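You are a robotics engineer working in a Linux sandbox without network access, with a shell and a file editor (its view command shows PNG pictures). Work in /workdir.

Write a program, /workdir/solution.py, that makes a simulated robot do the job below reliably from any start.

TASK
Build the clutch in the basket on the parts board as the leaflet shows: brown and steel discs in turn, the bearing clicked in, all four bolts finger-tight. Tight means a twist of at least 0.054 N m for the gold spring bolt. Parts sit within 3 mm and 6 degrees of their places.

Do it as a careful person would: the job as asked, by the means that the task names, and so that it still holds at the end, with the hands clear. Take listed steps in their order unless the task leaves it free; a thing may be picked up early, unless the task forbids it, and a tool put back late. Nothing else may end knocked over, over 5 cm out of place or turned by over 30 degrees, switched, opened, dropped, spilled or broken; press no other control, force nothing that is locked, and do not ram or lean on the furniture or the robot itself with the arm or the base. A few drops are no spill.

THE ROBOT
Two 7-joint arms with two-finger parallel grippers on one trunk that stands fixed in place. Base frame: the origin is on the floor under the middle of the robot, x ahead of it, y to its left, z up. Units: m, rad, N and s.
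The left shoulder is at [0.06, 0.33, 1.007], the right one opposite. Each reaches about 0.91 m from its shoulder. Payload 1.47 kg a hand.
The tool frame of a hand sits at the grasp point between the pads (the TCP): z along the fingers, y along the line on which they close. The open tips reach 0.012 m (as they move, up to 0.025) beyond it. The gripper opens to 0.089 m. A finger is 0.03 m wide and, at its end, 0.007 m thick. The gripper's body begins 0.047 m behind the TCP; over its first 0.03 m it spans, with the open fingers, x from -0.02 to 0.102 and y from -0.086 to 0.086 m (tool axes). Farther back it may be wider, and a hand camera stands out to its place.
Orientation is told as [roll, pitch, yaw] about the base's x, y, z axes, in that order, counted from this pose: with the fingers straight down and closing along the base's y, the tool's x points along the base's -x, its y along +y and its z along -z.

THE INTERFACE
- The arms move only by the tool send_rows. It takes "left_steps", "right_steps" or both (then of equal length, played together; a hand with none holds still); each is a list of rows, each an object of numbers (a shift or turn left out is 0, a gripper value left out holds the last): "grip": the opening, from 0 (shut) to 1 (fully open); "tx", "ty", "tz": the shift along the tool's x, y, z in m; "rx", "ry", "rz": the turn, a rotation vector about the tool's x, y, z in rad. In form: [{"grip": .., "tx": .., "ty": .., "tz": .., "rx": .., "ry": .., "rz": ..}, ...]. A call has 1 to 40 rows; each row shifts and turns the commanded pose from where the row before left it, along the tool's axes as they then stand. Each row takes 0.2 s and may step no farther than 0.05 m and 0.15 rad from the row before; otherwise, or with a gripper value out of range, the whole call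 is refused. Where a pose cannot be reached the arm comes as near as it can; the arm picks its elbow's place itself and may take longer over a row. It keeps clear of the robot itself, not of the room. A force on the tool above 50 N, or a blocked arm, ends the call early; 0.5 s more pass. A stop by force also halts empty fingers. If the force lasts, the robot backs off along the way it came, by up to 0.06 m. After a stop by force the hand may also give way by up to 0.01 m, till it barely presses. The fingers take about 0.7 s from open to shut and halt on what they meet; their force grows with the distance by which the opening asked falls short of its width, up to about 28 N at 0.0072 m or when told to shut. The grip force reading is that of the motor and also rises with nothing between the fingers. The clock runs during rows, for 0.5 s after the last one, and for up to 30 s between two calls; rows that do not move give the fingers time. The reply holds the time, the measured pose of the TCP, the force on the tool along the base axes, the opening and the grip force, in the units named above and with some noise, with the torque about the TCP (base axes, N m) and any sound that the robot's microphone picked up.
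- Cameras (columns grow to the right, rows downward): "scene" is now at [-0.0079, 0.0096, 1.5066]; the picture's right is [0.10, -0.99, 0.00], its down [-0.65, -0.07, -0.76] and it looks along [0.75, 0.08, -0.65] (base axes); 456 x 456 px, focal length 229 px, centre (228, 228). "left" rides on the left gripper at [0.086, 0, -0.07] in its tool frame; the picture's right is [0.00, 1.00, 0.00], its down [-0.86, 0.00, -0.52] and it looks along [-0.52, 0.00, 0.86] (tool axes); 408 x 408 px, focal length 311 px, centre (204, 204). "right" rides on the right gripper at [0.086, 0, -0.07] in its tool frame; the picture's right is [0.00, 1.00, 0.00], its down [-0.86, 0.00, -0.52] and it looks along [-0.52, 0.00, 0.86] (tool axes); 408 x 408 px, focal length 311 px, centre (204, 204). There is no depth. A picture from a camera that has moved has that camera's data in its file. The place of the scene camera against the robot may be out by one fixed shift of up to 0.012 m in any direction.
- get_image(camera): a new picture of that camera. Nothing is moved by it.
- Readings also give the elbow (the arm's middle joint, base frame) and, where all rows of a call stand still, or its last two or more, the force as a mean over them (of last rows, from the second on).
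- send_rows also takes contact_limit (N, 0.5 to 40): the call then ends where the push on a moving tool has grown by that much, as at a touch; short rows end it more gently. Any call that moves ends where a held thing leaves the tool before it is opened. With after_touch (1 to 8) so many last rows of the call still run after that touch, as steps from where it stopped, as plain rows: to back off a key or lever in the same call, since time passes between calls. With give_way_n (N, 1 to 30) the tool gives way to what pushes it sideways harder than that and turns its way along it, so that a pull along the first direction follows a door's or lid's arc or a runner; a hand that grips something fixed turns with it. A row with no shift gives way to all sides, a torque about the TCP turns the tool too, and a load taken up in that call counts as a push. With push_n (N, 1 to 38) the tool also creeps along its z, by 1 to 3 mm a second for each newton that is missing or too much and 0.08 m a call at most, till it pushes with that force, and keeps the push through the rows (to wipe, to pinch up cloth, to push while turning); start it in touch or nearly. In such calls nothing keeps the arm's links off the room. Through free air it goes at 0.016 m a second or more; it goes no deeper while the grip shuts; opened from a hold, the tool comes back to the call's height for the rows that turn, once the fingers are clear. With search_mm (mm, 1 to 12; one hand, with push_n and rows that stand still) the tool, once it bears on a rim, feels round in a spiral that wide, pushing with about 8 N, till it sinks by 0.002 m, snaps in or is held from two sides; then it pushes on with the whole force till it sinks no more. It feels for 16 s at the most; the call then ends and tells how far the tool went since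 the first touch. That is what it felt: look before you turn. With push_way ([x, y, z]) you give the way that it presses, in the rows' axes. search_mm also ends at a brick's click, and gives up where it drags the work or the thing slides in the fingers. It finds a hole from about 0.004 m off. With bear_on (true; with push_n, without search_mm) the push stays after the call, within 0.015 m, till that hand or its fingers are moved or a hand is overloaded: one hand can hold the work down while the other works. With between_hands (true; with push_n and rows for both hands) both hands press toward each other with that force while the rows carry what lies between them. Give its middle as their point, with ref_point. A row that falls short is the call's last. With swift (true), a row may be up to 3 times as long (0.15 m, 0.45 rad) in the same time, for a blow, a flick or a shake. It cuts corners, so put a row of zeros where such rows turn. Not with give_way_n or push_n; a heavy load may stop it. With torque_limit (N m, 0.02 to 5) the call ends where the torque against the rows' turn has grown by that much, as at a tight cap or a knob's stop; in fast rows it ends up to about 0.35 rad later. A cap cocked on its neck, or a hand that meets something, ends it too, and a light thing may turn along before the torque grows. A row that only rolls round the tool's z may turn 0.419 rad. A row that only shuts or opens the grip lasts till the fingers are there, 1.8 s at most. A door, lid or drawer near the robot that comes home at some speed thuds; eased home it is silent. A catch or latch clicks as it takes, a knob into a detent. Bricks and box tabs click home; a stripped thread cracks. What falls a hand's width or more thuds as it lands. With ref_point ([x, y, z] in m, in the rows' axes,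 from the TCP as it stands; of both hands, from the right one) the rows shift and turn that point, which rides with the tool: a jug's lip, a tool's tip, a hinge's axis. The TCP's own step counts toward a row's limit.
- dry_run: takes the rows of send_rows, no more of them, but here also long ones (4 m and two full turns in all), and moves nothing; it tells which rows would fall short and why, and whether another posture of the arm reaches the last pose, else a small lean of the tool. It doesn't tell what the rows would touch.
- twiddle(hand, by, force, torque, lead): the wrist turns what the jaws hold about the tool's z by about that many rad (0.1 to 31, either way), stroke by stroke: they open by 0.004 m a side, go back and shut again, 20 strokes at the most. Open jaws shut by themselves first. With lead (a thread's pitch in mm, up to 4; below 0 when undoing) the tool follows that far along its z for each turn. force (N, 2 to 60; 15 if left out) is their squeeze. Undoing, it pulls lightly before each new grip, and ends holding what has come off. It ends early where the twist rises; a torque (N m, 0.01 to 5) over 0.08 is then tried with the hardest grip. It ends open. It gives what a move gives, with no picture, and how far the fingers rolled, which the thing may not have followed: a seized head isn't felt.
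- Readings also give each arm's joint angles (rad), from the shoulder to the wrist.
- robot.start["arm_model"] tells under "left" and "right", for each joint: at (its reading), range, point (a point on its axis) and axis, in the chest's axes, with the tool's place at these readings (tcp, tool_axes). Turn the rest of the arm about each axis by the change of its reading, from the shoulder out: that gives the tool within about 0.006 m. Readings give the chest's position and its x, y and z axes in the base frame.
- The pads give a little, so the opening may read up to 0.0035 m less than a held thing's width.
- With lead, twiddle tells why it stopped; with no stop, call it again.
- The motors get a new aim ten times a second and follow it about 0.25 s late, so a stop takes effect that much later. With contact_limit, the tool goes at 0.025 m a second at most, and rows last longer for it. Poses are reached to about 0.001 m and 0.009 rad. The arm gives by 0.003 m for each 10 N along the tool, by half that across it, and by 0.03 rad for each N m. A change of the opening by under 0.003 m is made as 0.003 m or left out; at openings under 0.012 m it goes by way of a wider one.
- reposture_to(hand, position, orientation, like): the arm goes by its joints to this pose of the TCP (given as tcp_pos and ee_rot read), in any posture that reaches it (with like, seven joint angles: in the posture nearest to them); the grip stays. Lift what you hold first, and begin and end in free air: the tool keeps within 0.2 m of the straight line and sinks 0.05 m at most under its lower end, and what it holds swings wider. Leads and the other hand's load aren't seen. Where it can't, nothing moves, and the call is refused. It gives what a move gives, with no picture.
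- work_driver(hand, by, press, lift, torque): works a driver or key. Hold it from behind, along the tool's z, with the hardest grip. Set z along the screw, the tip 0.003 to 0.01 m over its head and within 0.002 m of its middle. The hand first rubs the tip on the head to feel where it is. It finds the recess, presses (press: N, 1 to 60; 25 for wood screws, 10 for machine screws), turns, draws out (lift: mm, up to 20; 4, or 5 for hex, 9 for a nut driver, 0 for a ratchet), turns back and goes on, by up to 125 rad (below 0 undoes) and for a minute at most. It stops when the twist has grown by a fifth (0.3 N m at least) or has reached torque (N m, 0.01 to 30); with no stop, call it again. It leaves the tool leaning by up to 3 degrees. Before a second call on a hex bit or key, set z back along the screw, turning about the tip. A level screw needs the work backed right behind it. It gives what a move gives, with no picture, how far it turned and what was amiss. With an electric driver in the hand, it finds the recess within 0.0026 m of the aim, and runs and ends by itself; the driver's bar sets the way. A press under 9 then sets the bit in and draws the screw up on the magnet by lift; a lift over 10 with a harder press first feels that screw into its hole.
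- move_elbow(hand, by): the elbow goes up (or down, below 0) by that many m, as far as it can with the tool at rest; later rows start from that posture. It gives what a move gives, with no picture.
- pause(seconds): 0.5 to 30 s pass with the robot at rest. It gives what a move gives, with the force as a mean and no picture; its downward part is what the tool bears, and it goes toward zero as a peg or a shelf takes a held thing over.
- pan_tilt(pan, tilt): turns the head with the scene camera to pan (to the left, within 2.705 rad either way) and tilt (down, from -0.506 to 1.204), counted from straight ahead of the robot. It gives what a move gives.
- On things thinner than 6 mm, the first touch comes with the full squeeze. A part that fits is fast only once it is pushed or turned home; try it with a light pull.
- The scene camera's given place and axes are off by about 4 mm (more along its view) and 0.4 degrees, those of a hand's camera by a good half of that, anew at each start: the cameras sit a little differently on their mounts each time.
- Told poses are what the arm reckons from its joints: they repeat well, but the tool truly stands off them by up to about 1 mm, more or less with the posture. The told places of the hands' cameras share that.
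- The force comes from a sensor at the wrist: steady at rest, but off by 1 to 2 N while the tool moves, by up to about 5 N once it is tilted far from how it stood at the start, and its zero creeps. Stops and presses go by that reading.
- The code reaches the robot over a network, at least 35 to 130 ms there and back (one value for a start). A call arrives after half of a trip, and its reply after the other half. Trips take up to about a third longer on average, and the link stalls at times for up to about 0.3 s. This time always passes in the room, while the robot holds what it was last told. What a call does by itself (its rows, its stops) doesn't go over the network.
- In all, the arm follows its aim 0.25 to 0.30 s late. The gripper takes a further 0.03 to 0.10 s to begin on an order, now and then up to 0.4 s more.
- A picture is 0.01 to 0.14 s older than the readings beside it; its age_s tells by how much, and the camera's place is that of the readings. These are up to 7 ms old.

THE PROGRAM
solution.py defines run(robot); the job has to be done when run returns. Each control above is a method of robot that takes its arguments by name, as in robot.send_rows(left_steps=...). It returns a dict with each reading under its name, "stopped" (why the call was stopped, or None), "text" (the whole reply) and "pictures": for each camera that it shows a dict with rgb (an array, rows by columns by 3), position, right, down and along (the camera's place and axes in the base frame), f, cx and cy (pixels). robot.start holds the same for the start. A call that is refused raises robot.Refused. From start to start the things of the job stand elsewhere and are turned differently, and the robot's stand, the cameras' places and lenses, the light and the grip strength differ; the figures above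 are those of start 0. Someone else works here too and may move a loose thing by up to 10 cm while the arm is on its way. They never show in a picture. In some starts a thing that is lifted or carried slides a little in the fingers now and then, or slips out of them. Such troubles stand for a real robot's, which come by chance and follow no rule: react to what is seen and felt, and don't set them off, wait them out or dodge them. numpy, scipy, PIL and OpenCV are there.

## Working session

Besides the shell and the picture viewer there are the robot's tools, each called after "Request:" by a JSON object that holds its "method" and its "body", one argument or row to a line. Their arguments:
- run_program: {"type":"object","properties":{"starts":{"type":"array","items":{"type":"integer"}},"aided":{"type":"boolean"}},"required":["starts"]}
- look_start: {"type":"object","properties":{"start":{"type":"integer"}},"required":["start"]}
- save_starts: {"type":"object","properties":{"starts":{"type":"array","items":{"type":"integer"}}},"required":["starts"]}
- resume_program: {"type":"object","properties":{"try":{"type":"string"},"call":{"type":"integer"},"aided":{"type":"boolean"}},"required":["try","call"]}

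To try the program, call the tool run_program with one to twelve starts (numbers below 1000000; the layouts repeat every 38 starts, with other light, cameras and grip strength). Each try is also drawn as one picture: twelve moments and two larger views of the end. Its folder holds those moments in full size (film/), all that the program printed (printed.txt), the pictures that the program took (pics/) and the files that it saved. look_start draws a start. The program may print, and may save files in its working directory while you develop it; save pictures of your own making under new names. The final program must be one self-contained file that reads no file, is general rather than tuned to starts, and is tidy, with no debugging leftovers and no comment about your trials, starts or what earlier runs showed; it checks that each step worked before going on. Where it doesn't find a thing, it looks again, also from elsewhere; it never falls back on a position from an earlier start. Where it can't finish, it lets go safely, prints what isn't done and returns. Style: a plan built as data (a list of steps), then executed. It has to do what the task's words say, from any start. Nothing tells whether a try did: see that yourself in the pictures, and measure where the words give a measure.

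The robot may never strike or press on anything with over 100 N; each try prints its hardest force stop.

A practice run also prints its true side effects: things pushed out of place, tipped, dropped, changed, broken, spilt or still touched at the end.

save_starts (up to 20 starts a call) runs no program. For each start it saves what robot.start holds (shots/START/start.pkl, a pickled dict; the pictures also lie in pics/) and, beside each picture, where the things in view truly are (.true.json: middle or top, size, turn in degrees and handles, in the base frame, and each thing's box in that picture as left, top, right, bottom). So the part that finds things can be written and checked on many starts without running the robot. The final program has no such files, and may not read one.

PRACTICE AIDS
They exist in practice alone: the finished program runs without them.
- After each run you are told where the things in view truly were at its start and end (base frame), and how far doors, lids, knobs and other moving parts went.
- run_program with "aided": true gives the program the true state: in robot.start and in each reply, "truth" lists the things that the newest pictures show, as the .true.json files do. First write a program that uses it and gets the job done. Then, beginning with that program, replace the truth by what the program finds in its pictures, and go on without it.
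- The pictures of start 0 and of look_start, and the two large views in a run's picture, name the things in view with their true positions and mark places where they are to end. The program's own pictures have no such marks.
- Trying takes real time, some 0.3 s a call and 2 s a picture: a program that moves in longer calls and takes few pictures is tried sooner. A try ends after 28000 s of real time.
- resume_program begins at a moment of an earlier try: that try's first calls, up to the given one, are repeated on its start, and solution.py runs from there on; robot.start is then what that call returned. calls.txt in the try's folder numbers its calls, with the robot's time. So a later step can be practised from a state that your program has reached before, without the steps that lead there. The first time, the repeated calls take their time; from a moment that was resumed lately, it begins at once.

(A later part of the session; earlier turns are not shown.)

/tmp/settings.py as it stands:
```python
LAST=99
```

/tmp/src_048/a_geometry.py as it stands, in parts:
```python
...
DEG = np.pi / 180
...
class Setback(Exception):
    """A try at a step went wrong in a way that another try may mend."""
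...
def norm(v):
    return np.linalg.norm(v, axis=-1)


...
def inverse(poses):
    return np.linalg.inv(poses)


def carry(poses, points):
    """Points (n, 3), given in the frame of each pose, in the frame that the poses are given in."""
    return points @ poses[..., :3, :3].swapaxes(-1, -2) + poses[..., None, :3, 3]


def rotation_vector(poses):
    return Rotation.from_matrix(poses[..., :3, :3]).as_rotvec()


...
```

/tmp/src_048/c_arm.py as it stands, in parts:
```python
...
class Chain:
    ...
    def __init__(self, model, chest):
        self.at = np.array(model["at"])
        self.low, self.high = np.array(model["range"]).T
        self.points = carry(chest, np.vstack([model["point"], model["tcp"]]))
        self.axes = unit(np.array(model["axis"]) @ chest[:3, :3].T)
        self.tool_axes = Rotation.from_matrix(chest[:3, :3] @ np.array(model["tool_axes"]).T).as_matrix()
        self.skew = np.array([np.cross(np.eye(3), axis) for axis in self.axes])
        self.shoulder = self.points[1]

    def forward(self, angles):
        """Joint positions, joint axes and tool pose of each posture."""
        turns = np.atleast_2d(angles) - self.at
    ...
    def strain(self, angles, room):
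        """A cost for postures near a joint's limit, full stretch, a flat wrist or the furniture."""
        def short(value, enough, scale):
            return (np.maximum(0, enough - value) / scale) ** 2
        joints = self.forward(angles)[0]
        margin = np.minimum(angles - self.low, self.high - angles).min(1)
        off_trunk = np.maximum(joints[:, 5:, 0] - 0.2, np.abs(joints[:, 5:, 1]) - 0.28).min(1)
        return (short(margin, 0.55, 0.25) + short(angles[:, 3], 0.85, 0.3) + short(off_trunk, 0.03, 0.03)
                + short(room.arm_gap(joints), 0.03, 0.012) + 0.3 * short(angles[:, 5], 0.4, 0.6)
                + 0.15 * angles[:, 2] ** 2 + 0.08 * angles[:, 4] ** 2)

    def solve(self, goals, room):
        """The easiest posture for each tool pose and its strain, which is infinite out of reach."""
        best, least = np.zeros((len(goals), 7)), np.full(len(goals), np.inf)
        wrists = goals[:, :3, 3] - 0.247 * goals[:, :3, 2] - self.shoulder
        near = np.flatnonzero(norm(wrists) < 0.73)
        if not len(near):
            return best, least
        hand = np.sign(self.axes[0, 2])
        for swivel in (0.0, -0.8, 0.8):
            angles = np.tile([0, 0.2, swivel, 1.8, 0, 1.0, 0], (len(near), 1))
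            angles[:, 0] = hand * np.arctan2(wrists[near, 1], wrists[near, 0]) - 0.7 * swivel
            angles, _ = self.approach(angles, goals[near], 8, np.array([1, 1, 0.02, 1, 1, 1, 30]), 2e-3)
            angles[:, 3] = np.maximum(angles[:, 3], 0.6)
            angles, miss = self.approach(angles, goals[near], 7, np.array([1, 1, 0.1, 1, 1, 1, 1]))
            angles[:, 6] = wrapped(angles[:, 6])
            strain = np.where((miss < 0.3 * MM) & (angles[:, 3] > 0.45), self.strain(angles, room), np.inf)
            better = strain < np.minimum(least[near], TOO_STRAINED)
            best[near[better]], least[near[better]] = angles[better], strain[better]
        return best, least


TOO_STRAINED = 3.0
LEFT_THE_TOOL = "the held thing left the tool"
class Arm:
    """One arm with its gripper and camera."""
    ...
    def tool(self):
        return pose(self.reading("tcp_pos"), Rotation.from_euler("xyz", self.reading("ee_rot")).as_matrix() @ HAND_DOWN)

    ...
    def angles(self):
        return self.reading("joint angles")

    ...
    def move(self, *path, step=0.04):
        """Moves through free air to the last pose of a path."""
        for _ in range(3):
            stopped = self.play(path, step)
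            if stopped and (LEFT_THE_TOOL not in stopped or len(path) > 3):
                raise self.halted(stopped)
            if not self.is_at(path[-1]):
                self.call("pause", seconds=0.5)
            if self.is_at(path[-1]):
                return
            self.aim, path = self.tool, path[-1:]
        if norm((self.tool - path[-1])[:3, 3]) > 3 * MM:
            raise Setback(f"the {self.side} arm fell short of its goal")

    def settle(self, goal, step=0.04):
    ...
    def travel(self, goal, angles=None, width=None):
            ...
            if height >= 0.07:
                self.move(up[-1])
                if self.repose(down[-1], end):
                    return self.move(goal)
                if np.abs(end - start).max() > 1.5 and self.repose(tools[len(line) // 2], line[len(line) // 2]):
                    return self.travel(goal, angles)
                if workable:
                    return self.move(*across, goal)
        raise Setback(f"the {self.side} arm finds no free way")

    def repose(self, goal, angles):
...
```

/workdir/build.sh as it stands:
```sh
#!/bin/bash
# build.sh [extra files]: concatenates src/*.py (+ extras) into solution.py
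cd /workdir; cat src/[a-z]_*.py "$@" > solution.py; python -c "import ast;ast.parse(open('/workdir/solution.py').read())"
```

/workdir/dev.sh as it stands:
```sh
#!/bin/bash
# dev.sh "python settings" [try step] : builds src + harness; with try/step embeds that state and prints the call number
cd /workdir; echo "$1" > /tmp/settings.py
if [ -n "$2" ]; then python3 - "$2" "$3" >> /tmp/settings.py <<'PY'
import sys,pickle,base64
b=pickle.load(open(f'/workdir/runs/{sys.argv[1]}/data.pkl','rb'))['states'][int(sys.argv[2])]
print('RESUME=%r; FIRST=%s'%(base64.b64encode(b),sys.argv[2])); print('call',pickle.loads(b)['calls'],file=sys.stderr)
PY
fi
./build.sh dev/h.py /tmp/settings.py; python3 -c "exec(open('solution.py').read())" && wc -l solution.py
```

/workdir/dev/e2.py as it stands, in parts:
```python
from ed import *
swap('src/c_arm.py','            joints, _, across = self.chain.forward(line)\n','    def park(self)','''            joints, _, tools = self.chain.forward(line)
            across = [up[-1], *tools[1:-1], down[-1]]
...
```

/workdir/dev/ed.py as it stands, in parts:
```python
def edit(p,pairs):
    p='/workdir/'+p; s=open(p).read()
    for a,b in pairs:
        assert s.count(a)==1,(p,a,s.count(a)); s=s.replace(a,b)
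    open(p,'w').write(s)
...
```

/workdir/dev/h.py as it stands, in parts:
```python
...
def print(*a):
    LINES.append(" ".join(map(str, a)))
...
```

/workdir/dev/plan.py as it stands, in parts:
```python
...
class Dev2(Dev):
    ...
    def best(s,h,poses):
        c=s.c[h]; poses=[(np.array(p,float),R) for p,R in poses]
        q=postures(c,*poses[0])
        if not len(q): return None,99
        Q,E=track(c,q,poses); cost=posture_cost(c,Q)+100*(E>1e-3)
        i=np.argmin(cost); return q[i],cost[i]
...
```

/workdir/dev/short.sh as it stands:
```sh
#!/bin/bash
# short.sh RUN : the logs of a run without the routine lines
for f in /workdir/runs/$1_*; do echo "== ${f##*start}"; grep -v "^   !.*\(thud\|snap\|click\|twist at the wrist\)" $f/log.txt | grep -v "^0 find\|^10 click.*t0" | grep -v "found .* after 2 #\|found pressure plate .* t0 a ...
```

Request:
{"method": "run_program", "body": {
  "starts": [1998,1999,2001,2002,2005,2006,2007,2009,2011,2013,1980,1985],
  "aided": true
}}

```text
start 1998: the program ran to its end; ended at 2243 s after 1064 calls; force stops 0; side effects: none; picture: runs/048_start1998/film.png
truly, at the start (base frame, m): brown friction disc middle [0.457, 0.248, 0.81], turned -90.0 degrees; steel clutch disc middle [0.601, 0.248, 0.805], turned -90.0 degrees; brown friction disc middle [0.493, 0.248, 0.81], turned -90.0 degrees; steel clutch disc middle [0.637, 0.248, 0.805], turned -90.0 degrees; brown friction disc middle [0.529, 0.248, 0.81], turned -90.0 degrees; steel clutch disc middle [0.673, 0.248, 0.805], turned -90.0 degrees; brown friction disc middle [0.565, 0.248, 0.81], turned -90.0 degrees; four-cup pressure plate middle [0.583, -0.2, 0.765], turned 171.0 degrees; red clutch spring middle [0.438, -0.19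, 0.766], turned -15.0 degrees; red clutch spring middle [0.483, 0.089, 0.766], turned -18.0 degrees; red clutch spring middle [0.453, 0.005, 0.766], turned 28.0 degrees; red clutch spring middle [0.4, -0.267, 0.749], turned -92.0 degrees; black lifter pin middle [0.556, -0.333, 0.75], turned -3.0 degrees; gold spring bolt middle [0.436, 0.091, 0.763], turned 160.0 degrees; gold spring bolt middle [0.448, -0.15, 0.763], turned -55.0 degrees; gold spring bolt middle [0.539, -0.057, 0.763], turned 54.0 degrees
truly, at the end (base frame, m): brown friction disc middle [0.574, 0.041, 0.789], turned 0.0 degrees; brown friction disc middle [0.574, 0.04, 0.784], turned 1.0 degrees; brown friction disc middle [0.574, 0.041, 0.78], turned -180.0 degrees; brown friction disc middle [0.574, 0.04, 0.775], turned -180.0 degrees; four-cup pressure plate middle [0.574, 0.04, 0.791], turned 90.0 degrees; red clutch spring middle [0.556, 0.059, 0.794], turned -75.0 degrees; red clutch spring middle [0.554, 0.021, 0.794], turned -78.0 degrees; red clutch spring middle [0.593, 0.058, 0.794], turned -93.0 degrees; red clutch spring middle [0.593, 0.021, 0.794], turned 178.0 degrees; gold spring bolt middle [0.593, 0.059, 0.808], turned 31.0 degrees; gold spring bolt middle [0.555, 0.021, 0.808], turned 31.0 degrees; blue release bearing middle [0.574, 0.04, 0.802], turned 80.0 degrees
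23 lifter pin  c1061 t2233  -0.5 g13.6 T45.3 g0.0 T63.4 | [-0.  -0.1  0.9] t0 y57

start 1999: the program ran to its end; ended at 2160 s after 1072 calls; force stops 0; side effects: none; picture: runs/048_start1999/film.png
truly, at the start (base frame, m): brown friction disc middle [0.457, 0.298, 0.81], turned -90.0 degrees; steel clutch disc middle [0.601, 0.298, 0.805], turned -90.0 degrees; brown friction disc middle [0.493, 0.298, 0.81], turned -90.0 degrees; steel clutch disc middle [0.637, 0.298, 0.805], turned -90.0 degrees; brown friction disc middle [0.529, 0.298, 0.81], turned -90.0 degrees; steel clutch disc middle [0.673, 0.298, 0.805], turned -90.0 degrees; brown friction disc middle [0.565, 0.298, 0.81], turned -90.0 degrees; four-cup pressure plate middle [0.635, -0.09, 0.765], turned -90.0 degrees; red clutch spring middle [0.719, -0.149, 0.754], turned 91.0 degrees; red clutch spring middle [0.513, -0.066, 0.766], turned -169.0 degrees; red clutch spring middle [0.405, -0.176, 0.754], turned -138.0 degrees; red clutch spring middle [0.728, -0.21, 0.749], turned 90.0 degrees; black lifter pin middle [0.425, -0.271, 0.75], turned -134.0 degrees; gold spring bolt middle [0.398, 0.056, 0.751], turned 14.0 degrees; gold spring bolt middle [0.433, -0.13, 0.763], turned 45.0 degrees; gold spring bolt middle [0.721, -0.035, 0.751], turned 17.0 degrees
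truly, at the end (base frame, m): brown friction disc middle [0.575, 0.09, 0.789], turned 44.0 degrees; brown friction disc middle [0.576, 0.09, 0.784], turned 44.0 degrees; brown friction disc middle [0.576, 0.09, 0.78], turned 134.0 degrees; brown friction disc middle [0.575, 0.089, 0.775], turned 134.0 degrees; four-cup pressure plate middle [0.576, 0.09, 0.791], turned 179.0 degrees; red clutch spring middle [0.595, 0.108, 0.794], turned 120.0 degrees; red clutch spring middle [0.557, 0.11, 0.794], turned -170.0 degrees; red clutch spring middle [0.594, 0.07, 0.794], turned -124.0 degrees; red clutch spring middle [0.556, 0.07, 0.794], turned 9.0 degrees; black lifter pin middle [0.576, 0.09, 0.808], turned -121.0 degrees; gold spring bolt middle [0.594, 0.071, 0.808], turned -91.0 degrees; gold spring bolt middle [0.594, 0.109, 0.808], turned 32.0 degrees; gold spring bolt middle [0.556, 0.071, 0.808], turned -16.0 degrees; gold spring bolt middle [0.556, 0.109, 0.808], turned -175.0 degrees; blue release bearing middle [0.576, 0.09, 0.802], turned 72.0 degrees
23 lifter pin  c1069 t2152  --2.4 g14.0 T44.4 g0.0 T62.3 | [1.8 0.6 0.4] t0 y-121

start 2001: the program ran to its end; ended at 2386 s after 1219 calls; force stops 0; side effects: none; picture: runs/048_start2001/film.png
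truly, at the start (base frame, m): brown friction disc middle [0.457, 0.348, 0.81], turned -90.0 degrees; steel clutch disc middle [0.601, 0.348, 0.805], turned -90.0 degrees; brown friction disc middle [0.493, 0.348, 0.81], turned -90.0 degrees; steel clutch disc middle [0.637, 0.348, 0.805], turned -90.0 degrees; brown friction disc middle [0.529, 0.348, 0.81], turned -90.0 degrees; steel clutch disc middle [0.673, 0.348, 0.805], turned -90.0 degrees; brown friction disc middle [0.565, 0.348, 0.81], turned -90.0 degrees; four-cup pressure plate middle [0.681, -0.058, 0.765], turned 13.0 degrees; red clutch spring middle [0.415, 0.003, 0.754], turned 97.0 degrees; red clutch spring middle [0.396, -0.057, 0.749], turned -89.0 degrees; red clutch spring middle [0.512, 0.03, 0.766], turned 137.0 degrees; red clutch spring middle [0.644, -0.177, 0.766], turned -161.0 degrees; black lifter pin middle [0.409, -0.179, 0.747], turned -90.0 degrees; gold spring bolt middle [0.59, 0.048, 0.763], turned -63.0 degrees; gold spring bolt middle [0.403, 0.132, 0.751], turned 138.0 degrees; gold spring bolt middle [0.398, 0.043, 0.751], turned -88.0 degrees
truly, at the end (base frame, m): brown friction disc middle [0.573, 0.14, 0.789], turned 44.0 degrees; brown friction disc middle [0.573, 0.14, 0.784], turned 45.0 degrees; brown friction disc middle [0.574, 0.14, 0.78], turned 180.0 degrees; four-cup pressure plate middle [0.573, 0.14, 0.791], turned 180.0 degrees; red clutch spring middle [0.593, 0.121, 0.794], turned -174.0 degrees; red clutch spring middle [0.555, 0.16, 0.794], turned -130.0 degrees; red clutch spring middle [0.592, 0.159, 0.794], turned 136.0 degrees; red clutch spring middle [0.554, 0.121, 0.794], turned 119.0 degrees; black lifter pin middle [0.573, 0.141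, 0.808], turned 124.0 degrees; gold spring bolt middle [0.554, 0.121, 0.808], turned -110.0 degrees; gold spring bolt middle [0.555, 0.159, 0.808], turned -88.0 degrees; gold spring bolt middle [0.593, 0.12, 0.808], turned -58.0 degrees; gold spring bolt middle [0.593, 0.159, 0.808], turned -112.0 degrees; blue release bearing middle [0.573, 0.14, 0.802], turned -172.0 degrees
23 lifter pin  c1216 t2379  T-10.5 g14.1 T-1.5 -11.1 g14.1 T52.4 T44.8 g0.0 T63.5 | [-0.6  1.   1. ] t0 y124

start 2002: the program ran to its end; ended at 2041 s after 985 calls; force stops 0; side effects: none; picture: runs/048_start2002/film.png
truly, at the start (base frame, m): brown friction disc middle [0.457, 0.248, 0.81], turned -90.0 degrees; steel clutch disc middle [0.601, 0.248, 0.805], turned -90.0 degrees; brown friction disc middle [0.493, 0.248, 0.81], turned -90.0 degrees; steel clutch disc middle [0.637, 0.248, 0.805], turned -90.0 degrees; brown friction disc middle [0.529, 0.248, 0.81], turned -90.0 degrees; steel clutch disc middle [0.673, 0.248, 0.805], turned -90.0 degrees; brown friction disc middle [0.565, 0.248, 0.81], turned -90.0 degrees; four-cup pressure plate middle [0.635, -0.14, 0.765], turned -90.0 degrees; red clutch spring middle [0.435, -0.112, 0.766], turned 32.0 degrees; red clutch spring middle [0.459, -0.032, 0.766], turned 136.0 degrees; red clutch spring middle [0.587, -0.052, 0.766], turned -137.0 degrees; red clutch spring middle [0.62, -0.323, 0.754], turned -176.0 degrees; black lifter pin middle [0.667, -0.331, 0.75], turned -150.0 degrees; gold spring bolt middle [0.667, -0.001, 0.763], turned 94.0 degrees; gold spring bolt middle [0.483, 0.109, 0.763], turned -170.0 degrees; gold spring bolt middle [0.457, 0.013, 0.763], turned -44.0 degrees
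truly, at the end (base frame, m): brown friction disc middle [0.574, 0.041, 0.789], turned 46.0 degrees; brown friction disc middle [0.575, 0.04, 0.784], turned 0.0 degrees; four-cup pressure plate middle [0.575, 0.04, 0.791], turned -180.0 degrees; red clutch spring middle [0.556, 0.021, 0.794], turned 47.0 degrees; red clutch spring middle [0.594, 0.021, 0.794], turned 1.0 degrees; red clutch spring middle [0.555, 0.059, 0.794], turned -107.0 degrees; red clutch spring middle [0.594, 0.06, 0.794], turned -11.0 degrees; gold spring bolt middle [0.555, 0.059, 0.808], turned 108.0 degrees; gold spring bolt middle [0.555, 0.021, 0.808], turned -170.0 degrees; gold spring bolt middle [0.593, 0.06, 0.808], turned -44.0 degrees; gold spring bolt middle [0.593, 0.021, 0.808], turned 28.0 degrees; blue release bearing middle [0.575, 0.04, 0.802], turned -10.0 degrees
23 lifter pin  c982 t2031  --9.4 g14.1 -42.2 g0.0 T62.9 | [-0.1  1.   0.3] t0 y-103

start 2005: the program ran to its end; ended at 2287 s after 1120 calls; force stops 0; side effects: none; picture: runs/048_start2005/film.png
truly, at the start (base frame, m): brown friction disc middle [0.457, 0.398, 0.81], turned -90.0 degrees; steel clutch disc middle [0.601, 0.398, 0.805], turned -90.0 degrees; brown friction disc middle [0.493, 0.398, 0.81], turned -90.0 degrees; steel clutch disc middle [0.637, 0.398, 0.805], turned -90.0 degrees; brown friction disc middle [0.529, 0.398, 0.81], turned -90.0 degrees; steel clutch disc middle [0.673, 0.398, 0.805], turned -90.0 degrees; brown friction disc middle [0.565, 0.398, 0.81], turned -90.0 degrees; four-cup pressure plate middle [0.635, 0.01, 0.765], turned -90.0 degrees; red clutch spring middle [0.481, 0.194, 0.766], turned -37.0 degrees; red clutch spring middle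 [0.681, 0.11, 0.766], turned -117.0 degrees; red clutch spring middle [0.415, 0.019, 0.754], turned -114.0 degrees; red clutch spring middle [0.59, -0.181, 0.754], turned 2.0 degrees; black lifter pin middle [0.508, -0.11, 0.761], turned 159.0 degrees; gold spring bolt middle [0.537, -0.027, 0.763], turned -176.0 degrees; gold spring bolt middle [0.443, 0.212, 0.763], turned 26.0 degrees; gold spring bolt middle [0.674, 0.214, 0.763], turned 4.0 degrees
truly, at the end (base frame, m): brown friction disc middle [0.573, 0.189, 0.789], turned 180.0 degrees; brown friction disc middle [0.574, 0.189, 0.784], turned 0.0 degrees; brown friction disc middle [0.574, 0.189, 0.78], turned 135.0 degrees; four-cup pressure plate middle [0.575, 0.189, 0.791], turned -180.0 degrees; red clutch spring middle [0.594, 0.17, 0.794], turned -97.0 degrees; red clutch spring middle [0.555, 0.209, 0.794], turned -158.0 degrees; red clutch spring middle [0.555, 0.17, 0.794], turned -25.0 degrees; red clutch spring middle [0.594, 0.209, 0.794], turned 153.0 degrees; black lifter pin middle [0.574, 0.19, 0.808], turned 115.0 degrees; gold spring bolt middle [0.555, 0.208, 0.808], turned -176.0 degrees; gold spring bolt middle [0.555, 0.17, 0.808], turned 33.0 degrees; gold spring bolt middle [0.593, 0.208, 0.808], turned 4.0 degrees; gold spring bolt middle [0.593, 0.17, 0.808], turned 81.0 degrees; blue release bearing middle [0.575, 0.189, 0.802], turned 168.0 degrees
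23 lifter pin  c1119 t2281  -10.7 g14.0 T44.6 g0.0 T63.5 | [0.5 1.5 0.6] t0 y115

start 2006: the program ran to its end; ended at 2383 s after 1153 calls; force stops 0; side effects: none; picture: runs/048_start2006/film.png
truly, at the start (base frame, m): brown friction disc middle [0.457, 0.298, 0.81], turned -90.0 degrees; steel clutch disc middle [0.601, 0.298, 0.805], turned -90.0 degrees; brown friction disc middle [0.493, 0.298, 0.81], turned -90.0 degrees; steel clutch disc middle [0.637, 0.298, 0.805], turned -90.0 degrees; brown friction disc middle [0.529, 0.298, 0.81], turned -90.0 degrees; steel clutch disc middle [0.673, 0.298, 0.805], turned -90.0 degrees; brown friction disc middle [0.565, 0.298, 0.81], turned -90.0 degrees; four-cup pressure plate middle [0.649, -0.12, 0.765], turned -33.0 degrees; red clutch spring middle [0.513, -0.117, 0.766], turned -180.0 degrees; red clutch spring middle [0.406, -0.122, 0.749], turned 91.0 degrees; red clutch spring middle [0.711, -0.275, 0.754], turned 170.0 degrees; black lifter pin middle [0.436, -0.235, 0.761], turned -35.0 degrees; gold spring bolt middle [0.443, 0.0, 0.763], turned 10.0 degrees; gold spring bolt middle [0.585, -0.257, 0.763], turned -138.0 degrees; blue release bearing middle [0.491, -0.276, 0.744], turned 129.0 degrees
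truly, at the end (base frame, m): brown friction disc middle [0.575, 0.091, 0.789], turned 45.0 degrees; brown friction disc middle [0.575, 0.09, 0.784], turned 0.0 degrees; steel clutch disc middle [0.576, 0.09, 0.786], turned -14.0 degrees; four-cup pressure plate middle [0.575, 0.091, 0.791], turned -90.0 degrees; red clutch spring middle [0.595, 0.109, 0.794], turned 78.0 degrees; red clutch spring middle [0.595, 0.071, 0.794], turned -37.0 degrees; red clutch spring middle [0.557, 0.109, 0.794], turned -116.0 degrees; red clutch spring middle [0.556, 0.072, 0.794], turned 50.0 degrees; black lifter pin middle [0.575, 0.091, 0.808], turned -19.0 degrees; gold spring bolt middle [0.594, 0.071, 0.808], turned -55.0 degrees; gold spring bolt middle [0.556, 0.071, 0.808], turned -30.0 degrees; gold spring bolt middle [0.594, 0.11, 0.808], turned 152.0 degrees; gold spring bolt middle [0.556, 0.109, 0.808], turned -108.0 degrees; blue release bearing middle [0.575, 0.091, 0.802], turned -97.0 degrees
23 lifter pin  c1152 t2377  -10.8 g13.9 T44.2 g0.0 T63.1 | [0.  1.1 0.8] t0 y-19

start 2007: the program ran to its end; ended at 860 s after 509 calls; force stops 0; side effects: none; picture: runs/048_start2007/film.png
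truly, at the start (base frame, m): brown friction disc middle [0.457, 0.248, 0.81], turned -90.0 degrees; steel clutch disc middle [0.601, 0.248, 0.805], turned -90.0 degrees; brown friction disc middle [0.493, 0.248, 0.81], turned -90.0 degrees; steel clutch disc middle [0.637, 0.248, 0.805], turned -90.0 degrees; brown friction disc middle [0.529, 0.248, 0.81], turned -90.0 degrees; steel clutch disc middle [0.673, 0.248, 0.805], turned -90.0 degrees; brown friction disc middle [0.565, 0.248, 0.81], turned -90.0 degrees; four-cup pressure plate middle [0.626, -0.098, 0.765], turned 84.0 degrees; red clutch spring middle [0.716, -0.221, 0.754], turned 79.0 degrees; red clutch spring middle [0.444, -0.166, 0.766], turned -92.0 degrees; red clutch spring middle [0.53, -0.073, 0.766], turned 79.0 degrees; red clutch spring middle [0.536, -0.27, 0.766], turned 85.0 degrees; black lifter pin middle [0.534, -0.302, 0.761], turned 69.0 degrees; gold spring bolt middle [0.409, 0.018, 0.751], turned 97.0 degrees; gold spring bolt middle [0.463, 0.034, 0.763], turned 25.0 degrees; gold spring bolt middle [0.58, -0.292, 0.763], turned 137.0 degrees
truly, at the end (base frame, m): red clutch spring middle [0.716, -0.221, 0.754], turned 79.0 degrees; red clutch spring middle [0.444, -0.166, 0.766], turned -92.0 degrees; red clutch spring middle [0.536, -0.27, 0.766], turned 85.0 degrees; black lifter pin middle [0.534, -0.302, 0.761], turned 69.0 degrees; gold spring bolt middle [0.58, -0.292, 0.763], turned 137.0 degrees; blue release bearing middle [0.421, -0.292, 0.752], turned -157.0 degrees; clutch basket with hub middle [0.575, 0.04, 0.782], turned -90.0 degrees; clutch parts board middle [0.565, 0.01, 0.758], turned -90.0 degrees
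9 bearing FAILED c509 t860  |

start 2009: the program ran to its end; ended at 2384 s after 1144 calls; force stops 0; side effects: none; picture: runs/048_start2009/film.png
truly, at the start (base frame, m): brown friction disc middle [0.507, 0.348, 0.81], turned -90.0 degrees; steel clutch disc middle [0.651, 0.348, 0.805], turned -90.0 degrees; brown friction disc middle [0.543, 0.348, 0.81], turned -90.0 degrees; steel clutch disc middle [0.687, 0.348, 0.805], turned -90.0 degrees; brown friction disc middle [0.579, 0.348, 0.81], turned -90.0 degrees; steel clutch disc middle [0.723, 0.348, 0.805], turned -90.0 degrees; brown friction disc middle [0.615, 0.348, 0.81], turned -90.0 degrees; four-cup pressure plate middle [0.658, -0.072, 0.765], turned 109.0 degrees; red clutch spring middle [0.46, -0.002, 0.754], turned 167.0 degrees; red clutch spring middle [0.524, 0.079, 0.766], turned 45.0 degrees; red clutch spring middle [0.779, -0.127, 0.749], turned 90.0 degrees; red clutch spring middle [0.671, -0.229, 0.749], turned 177.0 degrees; black lifter pin middle [0.465, -0.206, 0.75], turned 87.0 degrees; gold spring bolt middle [0.75, 0.057, 0.763], turned -62.0 degrees; gold spring bolt middle [0.485, 0.124, 0.763], turned -40.0 degrees; gold spring bolt middle [0.466, -0.06, 0.751], turned -166.0 degrees
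truly, at the end (base frame, m): brown friction disc middle [0.625, 0.141, 0.789], turned 1.0 degrees; brown friction disc middle [0.624, 0.14, 0.784], turned 1.0 degrees; four-cup pressure plate middle [0.625, 0.141, 0.791], turned -90.0 degrees; red clutch spring middle [0.606, 0.16, 0.794], turned 169.0 degrees; red clutch spring middle [0.644, 0.16, 0.794], turned 45.0 degrees; red clutch spring middle [0.645, 0.121, 0.794], turned -34.0 degrees; red clutch spring middle [0.606, 0.121, 0.794], turned -126.0 degrees; black lifter pin middle [0.625, 0.141, 0.808], turned 103.0 degrees; gold spring bolt middle [0.644, 0.121, 0.808], turned -31.0 degrees; gold spring bolt middle [0.643, 0.16, 0.808], turned -55.0 degrees; gold spring bolt middle [0.605, 0.159, 0.808], turned -135.0 degrees; gold spring bolt middle [0.606, 0.121, 0.808], turned -116.0 degrees; blue release bearing middle [0.625, 0.141, 0.802], turned -165.0 degrees
23 lifter pin  c1140 t2373  T-1.4 g13.6 T44.8 g0.0 T63.8 | [0.1 1.4 1.1] t0 y103

start 2011: the program ran to its end; ended at 2278 s after 1116 calls; force stops 0; side effects: none; picture: runs/048_start2011/film.png
truly, at the start (base frame, m): brown friction disc middle [0.457, 0.248, 0.81], turned -90.0 degrees; steel clutch disc middle [0.601, 0.248, 0.805], turned -90.0 degrees; brown friction disc middle [0.493, 0.248, 0.81], turned -90.0 degrees; steel clutch disc middle [0.637, 0.248, 0.805], turned -90.0 degrees; brown friction disc middle [0.529, 0.248, 0.81], turned -90.0 degrees; steel clutch disc middle [0.673, 0.248, 0.805], turned -90.0 degrees; brown friction disc middle [0.565, 0.248, 0.81], turned -90.0 degrees; four-cup pressure plate middle [0.635, -0.14, 0.765], turned -90.0 degrees; red clutch spring middle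 [0.452, 0.093, 0.766], turned 105.0 degrees; red clutch spring middle [0.396, -0.042, 0.754], turned 124.0 degrees; red clutch spring middle [0.496, -0.328, 0.754], turned 121.0 degrees; black lifter pin middle [0.549, -0.29, 0.761], turned -43.0 degrees; gold spring bolt middle [0.693, -0.041, 0.763], turned -148.0 degrees; gold spring bolt middle [0.721, -0.13, 0.751], turned 106.0 degrees; gold spring bolt middle [0.544, -0.056, 0.763], turned 83.0 degrees; gold spring bolt middle [0.643, -0.326, 0.751], turned 3.0 degrees
truly, at the end (base frame, m): four-cup pressure plate middle [0.575, 0.038, 0.791], turned -91.0 degrees; red clutch spring middle [0.556, 0.058, 0.794], turned 75.0 degrees; black lifter pin middle [0.575, 0.039, 0.808], turned -28.0 degrees
23 lifter pin  c1115 t2270  -10.3 g13.5 T44.1 g0.0 T64.1 | [ 0.6 -0.4  1. ] t0 y-28

start 2013: the program ran to its end; ended at 2326 s after 1122 calls; force stops 0; side effects: none; picture: runs/048_start2013/film.png
truly, at the start (base frame, m): brown friction disc middle [0.457, 0.298, 0.81], turned -90.0 degrees; steel clutch disc middle [0.601, 0.298, 0.805], turned -90.0 degrees; brown friction disc middle [0.493, 0.298, 0.81], turned -90.0 degrees; steel clutch disc middle [0.637, 0.298, 0.805], turned -90.0 degrees; brown friction disc middle [0.529, 0.298, 0.81], turned -90.0 degrees; steel clutch disc middle [0.673, 0.298, 0.805], turned -90.0 degrees; brown friction disc middle [0.565, 0.298, 0.81], turned -90.0 degrees; four-cup pressure plate middle [0.635, -0.09, 0.765], turned -90.0 degrees; red clutch spring middle [0.409, 0.085, 0.754], turned -143.0 degrees; red clutch spring middle [0.732, 0.146, 0.749], turned -87.0 degrees; red clutch spring middle [0.715, -0.1, 0.754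], turned -162.0 degrees; red clutch spring middle [0.539, -0.223, 0.766], turned -52.0 degrees; black lifter pin middle [0.683, -0.276, 0.75], turned -96.0 degrees; gold spring bolt middle [0.496, -0.007, 0.763], turned 171.0 degrees; gold spring bolt middle [0.409, 0.007, 0.751], turned -1.0 degrees; gold spring bolt middle [0.525, -0.075, 0.763], turned 23.0 degrees
truly, at the end (base frame, m): brown friction disc middle [0.575, 0.091, 0.789], turned 0.0 degrees; four-cup pressure plate middle [0.576, 0.091, 0.791], turned 180.0 degrees; gold spring bolt middle [0.556, 0.11, 0.808], turned -135.0 degrees; gold spring bolt middle [0.556, 0.072, 0.808], turned -1.0 degrees
23 lifter pin  c1119 t2315  T-0.8 g13.9 T45.7 g0.0 T64.6 | [ 0.1 -1.   1.6] t0 y-66

start 1980: the program ran to its end; ended at 2097 s after 1034 calls; force stops 0; side effects: none; picture: runs/048_start1980/film.png
truly, at the start (base frame, m): brown friction disc middle [0.457, 0.298, 0.81], turned -90.0 degrees; steel clutch disc middle [0.601, 0.298, 0.805], turned -90.0 degrees; brown friction disc middle [0.493, 0.298, 0.81], turned -90.0 degrees; steel clutch disc middle [0.637, 0.298, 0.805], turned -90.0 degrees; brown friction disc middle [0.529, 0.298, 0.81], turned -90.0 degrees; steel clutch disc middle [0.673, 0.298, 0.805], turned -90.0 degrees; brown friction disc middle [0.565, 0.298, 0.81], turned -90.0 degrees; four-cup pressure plate middle [0.667, -0.065, 0.765], turned -167.0 degrees; red clutch spring middle [0.398, 0.009, 0.754], turned -145.0 degrees; red clutch spring middle [0.43, 0.069, 0.766], turned 104.0 degrees; red clutch spring middle [0.553, -0.173, 0.766], turned -55.0 degrees; red clutch spring middle [0.569, -0.225, 0.766], turned -36.0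 degrees; black lifter pin middle [0.585, -0.258, 0.761], turned 19.0 degrees; gold spring bolt middle [0.682, -0.163, 0.763], turned 0.0 degrees; gold spring bolt middle [0.467, 0.114, 0.763], turned 8.0 degrees; gold spring bolt middle [0.434, -0.075, 0.763], turned -117.0 degrees
truly, at the end (base frame, m): four-cup pressure plate middle [0.575, 0.091, 0.791], turned 90.0 degrees; black lifter pin middle [0.575, 0.091, 0.808], turned 50.0 degrees
23 lifter pin  c1031 t2087  -10.3 g14.1 T49.8 T50.1 T43.5 g0.0 T63.3 | [0.5 1.3 0.9] t0 y50

start 1985: the program ran to its end; ended at 2149 s after 1033 calls; force stops 0; side effects: none; picture: runs/048_start1985/film.png
truly, at the start (base frame, m): brown friction disc middle [0.457, 0.248, 0.81], turned -90.0 degrees; steel clutch disc middle [0.601, 0.248, 0.805], turned -90.0 degrees; brown friction disc middle [0.493, 0.248, 0.81], turned -90.0 degrees; steel clutch disc middle [0.637, 0.248, 0.805], turned -90.0 degrees; brown friction disc middle [0.529, 0.248, 0.81], turned -90.0 degrees; steel clutch disc middle [0.673, 0.248, 0.805], turned -90.0 degrees; brown friction disc middle [0.565, 0.248, 0.81], turned -90.0 degrees; four-cup pressure plate middle [0.635, -0.14, 0.765], turned -90.0 degrees; red clutch spring middle [0.678, 0.098, 0.766], turned -169.0 degrees; red clutch spring middle [0.599, -0.055, 0.766], turned 133.0 degrees; red clutch spring middle [0.672, 0.047, 0.766], turned -155.0 degrees; red clutch spring middle [0.693, -0.296, 0.766], turned 32.0 degrees; black lifter pin middle [0.647, -0.296, 0.761], turned 10.0 degrees; gold spring bolt middle [0.699, -0.02, 0.763], turned -126.0 degrees; gold spring bolt middle [0.441, 0.064, 0.763], turned -123.0 degrees; gold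 spring bolt middle [0.402, -0.307, 0.751], turned 95.0 degrees
truly, at the end (base frame, m): four-cup pressure plate middle [0.575, 0.041, 0.791], turned 179.0 degrees; gold spring bolt middle [0.593, 0.021, 0.808], turned 89.0 degrees
23 lifter pin  c1030 t2140  -10.8 g13.6 T43.6 g0.0 T62.6 | [0.3 0.3 0.5] t0 y54
```

```bash
cd /workdir; dev/short.sh 048 | grep -v "^[0-9]* [a-z0-9 ]*  c[0-9]" | grep -v "found plate .* t0 after 5 shots" | cut -c1-130
```

```text
== 1980
== 1985
plate: the plate is no longer where it was
== 1998
   take [0, 8, 44] t0: left HOLD tool t0 cost 0.0 z14.5
bearing tilt 63: right lean 60 w26 4/60 -> 0
spring tilt 90: left lean 60 w17 30/60 -> 0
== 1999
spring tilt 90: right lean -45 w17 45/45 -> 0
bolt tilt 59: right lean -15 w20 44/15 -> seat
== 2001
   ! 138 send_rows stopped in row 4 (left hand): SLIP;  
steel disc 1: the left arm was stopped: SLIP
   found steel disc [28, 209, 51] t89 after 5 shots (from #22) err 0.6 true t90
   take [28, 209, 51] t89: left pinch tool t1 cost 0.0 z0.8
   take [4, 10, 45] t0: left HOLD tool t0 cost 0.0 z14.5
plate: the plate doesn't go in
spring tilt 90: right lean 60 w17 30/60 -> 0
   ! 1001 twiddle the grip shut on nothing 
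lifter pin tilt 90: left lean -45 w14 45/45 -> 0
== 2002
== 2005
   take [-6, -7, 46] t0: left HOLD tool t0 cost 0.9 z14.5
   ! 200 send_rows stopped in row 1 (left hand): SLIP;  
   take [-6, -7, 46] t0: left HOLD tool t0 cost 0.9 z14.5
bearing tilt 0: right lean 0 w26 0/0 -> 0
spring 3: the spring isn't in its seat
== 2006
spring tilt 90: right lean 60 w17 30/60 -> 0
bolt 1: the bolt is no longer where it was
bolt tilt 161: left lean 135 w6 28/13 -> 122
bolt tilt 120: right lean -75 w20 45/7 -> 68
bolt tilt 59: right lean 0 w10 59/0 -> seat
== 2007
bearing tilt 59: left lean -15 w26 44/15 -> 0
bearing: the left arm fell short of its goal
bearing tilt 57: left lean -15 w26 42/15 -> 0
bearing: the left arm fell short of its goal
bearing tilt 57: left lean -15 w26 42/15 -> 0
bearing: the left arm fell short of its goal
bearing tilt 57: left lean -15 w26 42/15 -> 0
bearing: the left arm fell short of its goal
9 bearing FAILED c509 t860  | 
== 2009
bearing tilt 0: right lean 0 w26 0/0 -> 0
spring tilt 90: right lean 60 w17 30/60 -> 0
spring tilt 90: right lean -45 w17 45/45 -> 0
== 2011
   ! 299 send_rows stopped in row 4 (left hand): SLIP;  
steel disc 3: the left arm was stopped: SLIP
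   found steel disc [95, 208, 51] t89 after 5 shots (from #38) err 0.2 true t89
   ! 335 send_rows stopped in row 4 (left hand): SLIP;  
steel disc 3: the left arm was stopped: SLIP
   found steel disc [96, 208, 51] t90 after 5 shots (from #44) err 0.2 true t90
bearing tilt 63: right lean 30 w26 34/30 -> 0
   ! 666 send_rows stopped in row 3 (right hand): SLIP; 
spring 2: the right arm was stopped: SLIP
bolt tilt 56: right lean 15 w10 41/15 -> seat
   ! 1001 send_rows stopped in row 1 (right hand): SLIP; 
== 2013
   ! 449 send_rows stopped in row 1 (right hand): SLIP; 
bearing: the fingers missed the bearing
spring tilt 90: left lean -60 w17 30/47 -> 15
bolt tilt 118: left lean -75 w20 42/15 -> 60
bolt tilt 59: right lean 0 w10 59/0 -> seat
   ! 1066 send_rows stopped in row 1 (right hand): SLIP; 
```

View /workdir/runs/048_start2007/film.png

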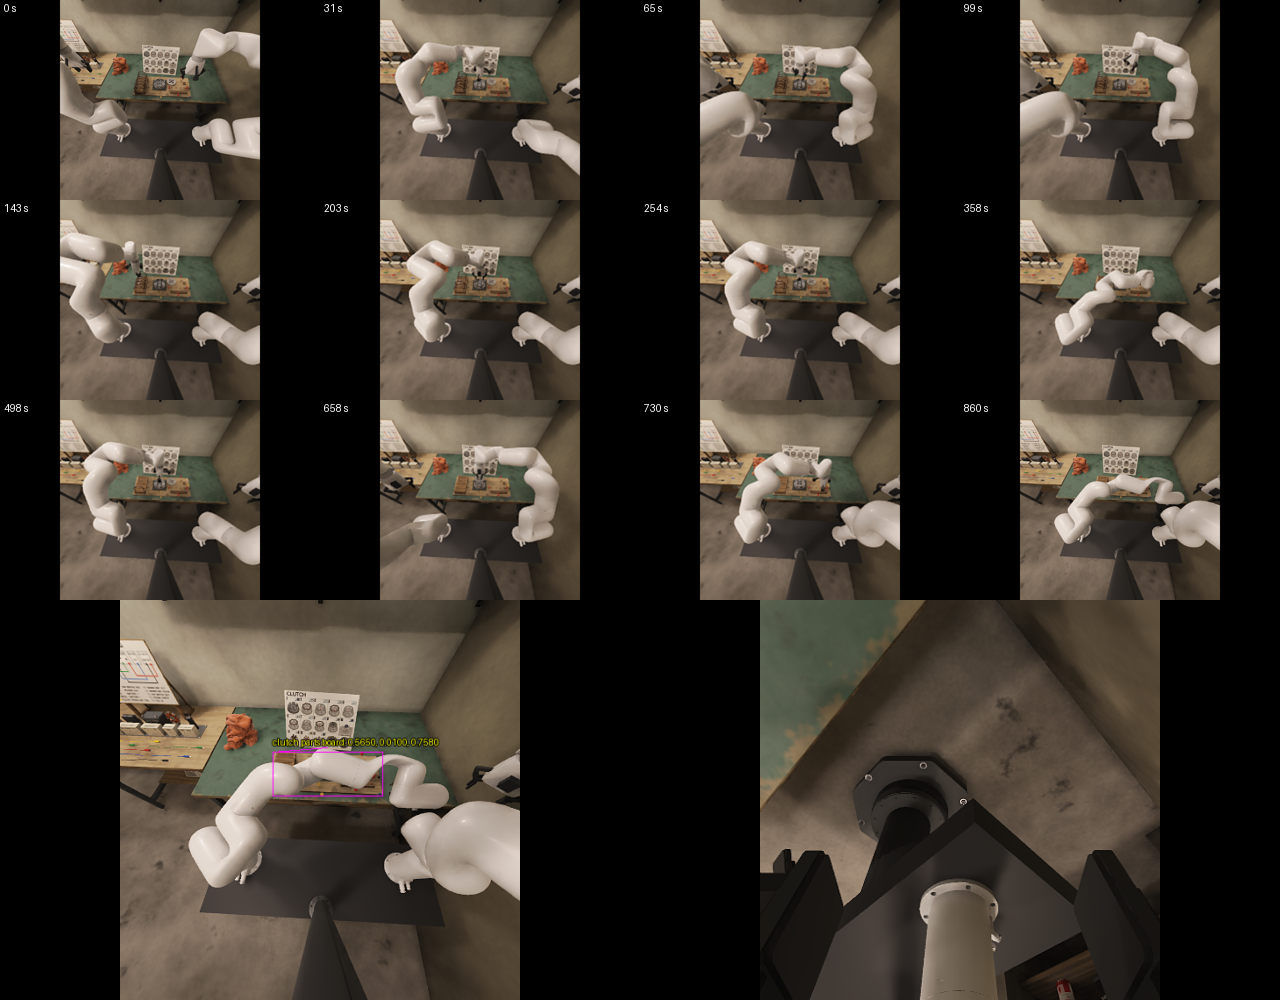

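```bash
cd /workdir && sed -n '/^class Worker/,/def find_board/p' src/h_eyes.py; sed -n '/def confirm/,/def search_ring/p' src/h_eyes.py; sed -n '215,240p' src/b_things.py; grep -n "^8 \|^9 " runs/048_start2007/log.txt
```

```text
class Worker:
    """The robot with what it knows of the bench: finds things and measures them."""

    def __init__(self, robot):
        self.robot, self.readings = robot, dict(robot.start)
        self.bench = Bench(level(0.6, 0.1, MAT_HEIGHT))
        self.both = [Arm(robot, side, self.readings, self.bench) for side in ("left", "right")]
        self.arms = []  # those whose cameras are calibrated
        self.active = None

    def use(self, arm):
        """Makes room for one arm to work."""
        if arm is not self.active:
            for other in self.both:
                if other is not arm:
                    other.park()
            self.active = arm
        return arm

    def easiest(self, rate, arms=None):
        """Of the arms, the one for which rate(arm) gives the least cost: arm, tool pose, posture."""
        rated = [(*rate(arm), arm) for arm in arms or self.arms]
        cost, tool, angles, arm = min(rated, key=lambda option: option[0] + 1.5 * (option[3] is not self.active))
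        if np.isinf(cost):
            raise Setback("no arm reaches where it is needed")
        return self.use(arm), tool, angles

    def look(self, target, distance, elevation, unlike=(), arms=None, normal=None):
        """Takes a picture of a point, from another side than the given pictures."""
        eyes = [shot.eye for shot in unlike]
        arm, tool, angles = self.easiest(lambda arm: arm.view_of(target, distance, elevation * DEG, eyes, normal), arms)
        arm.travel(tool, angles, None if arm.load else FULL_OPENING)
        return arm.shoot()

    def find_board(self):
    def confirm(self, part, shot):
        """Measures a part once more with the picture that the hand takes just before it grips."""
        shots = [other for other in part.shots if other.arm is shot.arm] + [shot]
        if part.kind is PLATE:
            where = fit_plate_edges([shot], part.pose)
        else:
            room = self.bench.heights(without=part)
            study = Study(part.kind, shots, room)
            where = study.at_rest(study.refine(study.settle(part.pose, 6)[1], (3, 3, 3, 4, 4, 0)))
            where = where if Study(part.kind, [shot], room).agrees(where) else None
        if where is None:
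            raise Setback(f"the {part.kind.name} is no longer where it was")
        return where

    def search_ring(self, part):
        """The same for the whole hand."""
        body = self.gap(carry(tools, body_points(width)), berth + 7).min(-1) - 4 * MM
        return np.minimum(self.finger_gap(tools, width, berth), body)

    def resting(self, kind, where):
        """A part's pose, raised or lowered so that it just stands on what is under it."""
        return moved(where, -self.gap(carry(where, kind.rims().reshape(-1, 3)), -3).min() * Z)

    def arm_gap(self, joints):
        """The same for the links between the given joint positions."""
        shares = np.linspace(0, 1, 5)[:, None, None, None]
        points = joints[:, 2:6] * shares + joints[:, 3:7] * (1 - shares)
        return self.gap(points, 62).min((0, 2)) - 62 * MM

10:8 pressure plate  c431 t681  -18.2 g33.2 T38.3 g0.0 T51.1 | [ 0.3  0.9 -0.3] t0 y-1
19:9 bearing FAILED c509 t860  | 
```

```bash
cd /workdir && cat > dev/x8.py <<'EOF'
_move = Arm.move
def move(self, *path, step=0.04):
    try: _move(self, *path, step=step)
    except Setback as s:
        if 'short' in str(s):
            print('SHORT', self.side, self.angles, 'goal', path[-1][:3, 3] * 100, 'at', self.tool[:3, 3] * 100, 'z', self.tool[:3, 2])
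            print('   joints', self.chain.forward(self.angles)[0][0][3:].tolist())
            print('   other', self.readings['right_elbow'], self.readings['right_tcp_pos'], self.readings['right_joint angles'])
            c = inverse(self.tool) @ path[-1]
            print(self.robot.dry_run(**{self.side + '_steps': [dict(zip(("tx", "ty", "tz", "rx", "ry", "rz"), map(float, [*c[:3, 3], *rotation_vector(c)])))]})['text'][:700])
        raise
Arm.move = move
TRIES = 1; LAST = 9
EOF
./dev.sh "$(cat dev/x8.py)" 048_start2007 9
```

```text
2543 solution.pycall 431
```

Request:
{"method": "resume_program", "body": {
  "try": "048_start2007",
  "call": 431,
  "aided": true
}}

```text
start 2007: the program ran to its end; ended at 747 s after 30 calls; force stops 0; side effects: none; picture: runs/049_start2007/film.png
truly, at the start (base frame, m): brown friction disc middle [0.457, 0.248, 0.81], turned -90.0 degrees; steel clutch disc middle [0.601, 0.248, 0.805], turned -90.0 degrees; brown friction disc middle [0.493, 0.248, 0.81], turned -90.0 degrees; steel clutch disc middle [0.637, 0.248, 0.805], turned -90.0 degrees; brown friction disc middle [0.529, 0.248, 0.81], turned -90.0 degrees; steel clutch disc middle [0.673, 0.248, 0.805], turned -90.0 degrees; brown friction disc middle [0.565, 0.248, 0.81], turned -90.0 degrees; four-cup pressure plate middle [0.626, -0.098, 0.765], turned 84.0 degrees; red clutch spring middle [0.716, -0.221, 0.754], turned 79.0 degrees; red clutch spring middle [0.444, -0.166, 0.766], turned -92.0 degrees; red clutch spring middle [0.53, -0.073, 0.766], turned 79.0 degrees; red clutch spring middle [0.536, -0.27, 0.766], turned 85.0 degrees; black lifter pin middle [0.534, -0.302, 0.761], turned 69.0 degrees; gold spring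 bolt middle [0.409, 0.018, 0.751], turned 97.0 degrees; gold spring bolt middle [0.463, 0.034, 0.763], turned 25.0 degrees; gold spring bolt middle [0.58, -0.292, 0.763], turned 137.0 degrees
truly, at the end (base frame, m): red clutch spring middle [0.536, -0.27, 0.766], turned 85.0 degrees; blue release bearing middle [0.421, -0.292, 0.752], turned -157.0 degrees; clutch parts board middle [0.565, 0.01, 0.758], turned -90.0 degrees
9 bearing FAILED c461 t746  |
```

```bash
cd /workdir && cat runs/049_start2007/log.txt | cut -c1-900
```

```text
   move bearing tilt 58: left lean -15 w26 tools 43/15 -> 0
SHORT left [ 1.36  0.94 -0.16  1.23 -0.62  0.99  1.67] goal [ 37.15 -29.6   81.47] at [ 38.46 -28.74  80.82] z [ 0.59  0.1  -0.8 ]
   joints [[0.12393254572566667, 0.07128834682229437, 1.139285388149249], [0.23839577150232016, -0.23687045993399583, 1.0159058932429146], [0.23839577150232016, -0.23687045993399583, 1.0159058932429146], [0.2951530972425925, -0.3028540305598594, 0.9285577141990771], [0.3837856634200073, -0.28820972248379084, 0.8086833113693678]]
   other [0.0241, -0.2211, 1.281] [0.287, -0.556, 1.0072] [-1.124, -0.565, 0.279, 2.421, 0.154, 1.271, -0.152]
left hand would fall short: row 1 (row 1: the arm would meet the other arm; short by 0.017 m and 0.175 rad; no clear posture reaches the last pose from here; it does with the tool turned by [-0.122, 0.209, -0.105] rad about the base axes)
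bearing: the left arm fell short of its goal
9 bearing FAILED c461 t746  | 
```

```bash
cd /workdir/dev && cat > e5.py <<'EOF'
from ed import *
edit('src/c_arm.py',[
("""        self.shoulder = self.points[1]
""","""        self.shoulder = self.points[1]
        self.other_shoulder = carry(chest, np.array([model["point"][1]]) * (1, -1, 1))[0]
        self.blocked = []  # tool poses that the arm has failed to get to
"""),
('''a flat wrist or the furniture."""''','''a flat wrist, the robot or the furniture."""'''),
("""        return (short(margin, 0.55, 0.25) + short(angles[:, 3], 0.85, 0.3) + short(off_trunk, 0.03, 0.03)
""","""        off_other = norm(joints[:, 5:] - self.other_shoulder).min(1)
        return (short(margin, 0.55, 0.25) + short(angles[:, 3], 0.85, 0.3) + short(off_trunk, 0.03, 0.03) + short(off_other, 0.3, 0.04)
"""),
("""            best[near[better]], least[near[better]] = angles[better], strain[better]
""","""            best[near[better]], least[near[better]] = angles[better], strain[better]
        for tool in self.blocked:
            changes = inverse(tool) @ goals
            least += 3 * ((norm(changes[:, :3, 3]) < 0.08) & (norm(rotation_vector(changes)) < 35 * DEG))
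"""),
("""            raise Setback(f"the {self.side} arm fell short of its goal")
""","""            self.chain.blocked.append(path[-1])
            raise Setback(f"the {self.side} arm fell short of its goal")
"""),
("""        raise Setback(f"the {self.side} arm finds no free way")
""","""        self.chain.blocked.append(goal)
        raise Setback(f"the {self.side} arm finds no free way")
"""),
])
EOF
python3 e5.py; cd ..; grep -n "def inverse" -A8 src/a_geometry.py;  grep -n "def rotation_vector" -A8 src/a_geometry.py; sed -i 's/^TRIES = 1; LAST = 9/LAST = 10/' dev/x8.py; ./dev.sh "$(cat dev/x8.py)" 048_start2007 9
```

```text
71:def inverse(poses):
72-    return np.linalg.inv(poses)
73-
74-
75-def carry(poses, points):
76-    """Points (n, 3), given in the frame of each pose, in the frame that the poses are given in."""
77-    return points @ poses[..., :3, :3].swapaxes(-1, -2) + poses[..., None, :3, 3]
78-
79-
80:def rotation_vector(poses):
81-    return Rotation.from_matrix(poses[..., :3, :3]).as_rotvec()
82-
83-
84-def yaw_of(poses):
85-    return np.arctan2(poses[..., 1, 0], poses[..., 0, 0])
86-
87-
88-def tilt_of(poses):
2551 solution.pycall 431
```

Request:
{"method": "resume_program", "body": {
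  "try": "048_start2007",
  "call": 431,
  "aided": true
}}

```text
start 2007: the program ran to its end; ended at 886 s after 112 calls; force stops 0; side effects: none; picture: runs/050_start2007/film.png
truly, at the start (base frame, m): brown friction disc middle [0.457, 0.248, 0.81], turned -90.0 degrees; steel clutch disc middle [0.601, 0.248, 0.805], turned -90.0 degrees; brown friction disc middle [0.493, 0.248, 0.81], turned -90.0 degrees; steel clutch disc middle [0.637, 0.248, 0.805], turned -90.0 degrees; brown friction disc middle [0.529, 0.248, 0.81], turned -90.0 degrees; steel clutch disc middle [0.673, 0.248, 0.805], turned -90.0 degrees; brown friction disc middle [0.565, 0.248, 0.81], turned -90.0 degrees; four-cup pressure plate middle [0.626, -0.098, 0.765], turned 84.0 degrees; red clutch spring middle [0.716, -0.221, 0.754], turned 79.0 degrees; red clutch spring middle [0.444, -0.166, 0.766], turned -92.0 degrees; red clutch spring middle [0.53, -0.073, 0.766], turned 79.0 degrees; red clutch spring middle [0.536, -0.27, 0.766], turned 85.0 degrees; black lifter pin middle [0.534, -0.302, 0.761], turned 69.0 degrees; gold spring bolt middle [0.409, 0.018, 0.751], turned 97.0 degrees; gold spring bolt middle [0.463, 0.034, 0.763], turned 25.0 degrees; gold spring bolt middle [0.58, -0.292, 0.763], turned 137.0 degrees
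truly, at the end (base frame, m): brown friction disc middle [0.576, 0.041, 0.789], turned 0.0 degrees; brown friction disc middle [0.575, 0.041, 0.784], turned 0.0 degrees; brown friction disc middle [0.575, 0.041, 0.78], turned 135.0 degrees; brown friction disc middle [0.576, 0.041, 0.775], turned -180.0 degrees; four-cup pressure plate middle [0.575, 0.041, 0.791], turned 0.0 degrees; red clutch spring middle [0.53, -0.073, 0.766], turned 79.0 degrees; gold spring bolt middle [0.719, 0.063, 0.751], turned 137.0 degrees; blue release bearing middle [0.575, 0.041, 0.802], turned 64.0 degrees
10 clicking the bearing in  c540 t876  g0.0 T54.6 | [-0.2  1.2  0.2] t0 y64
```

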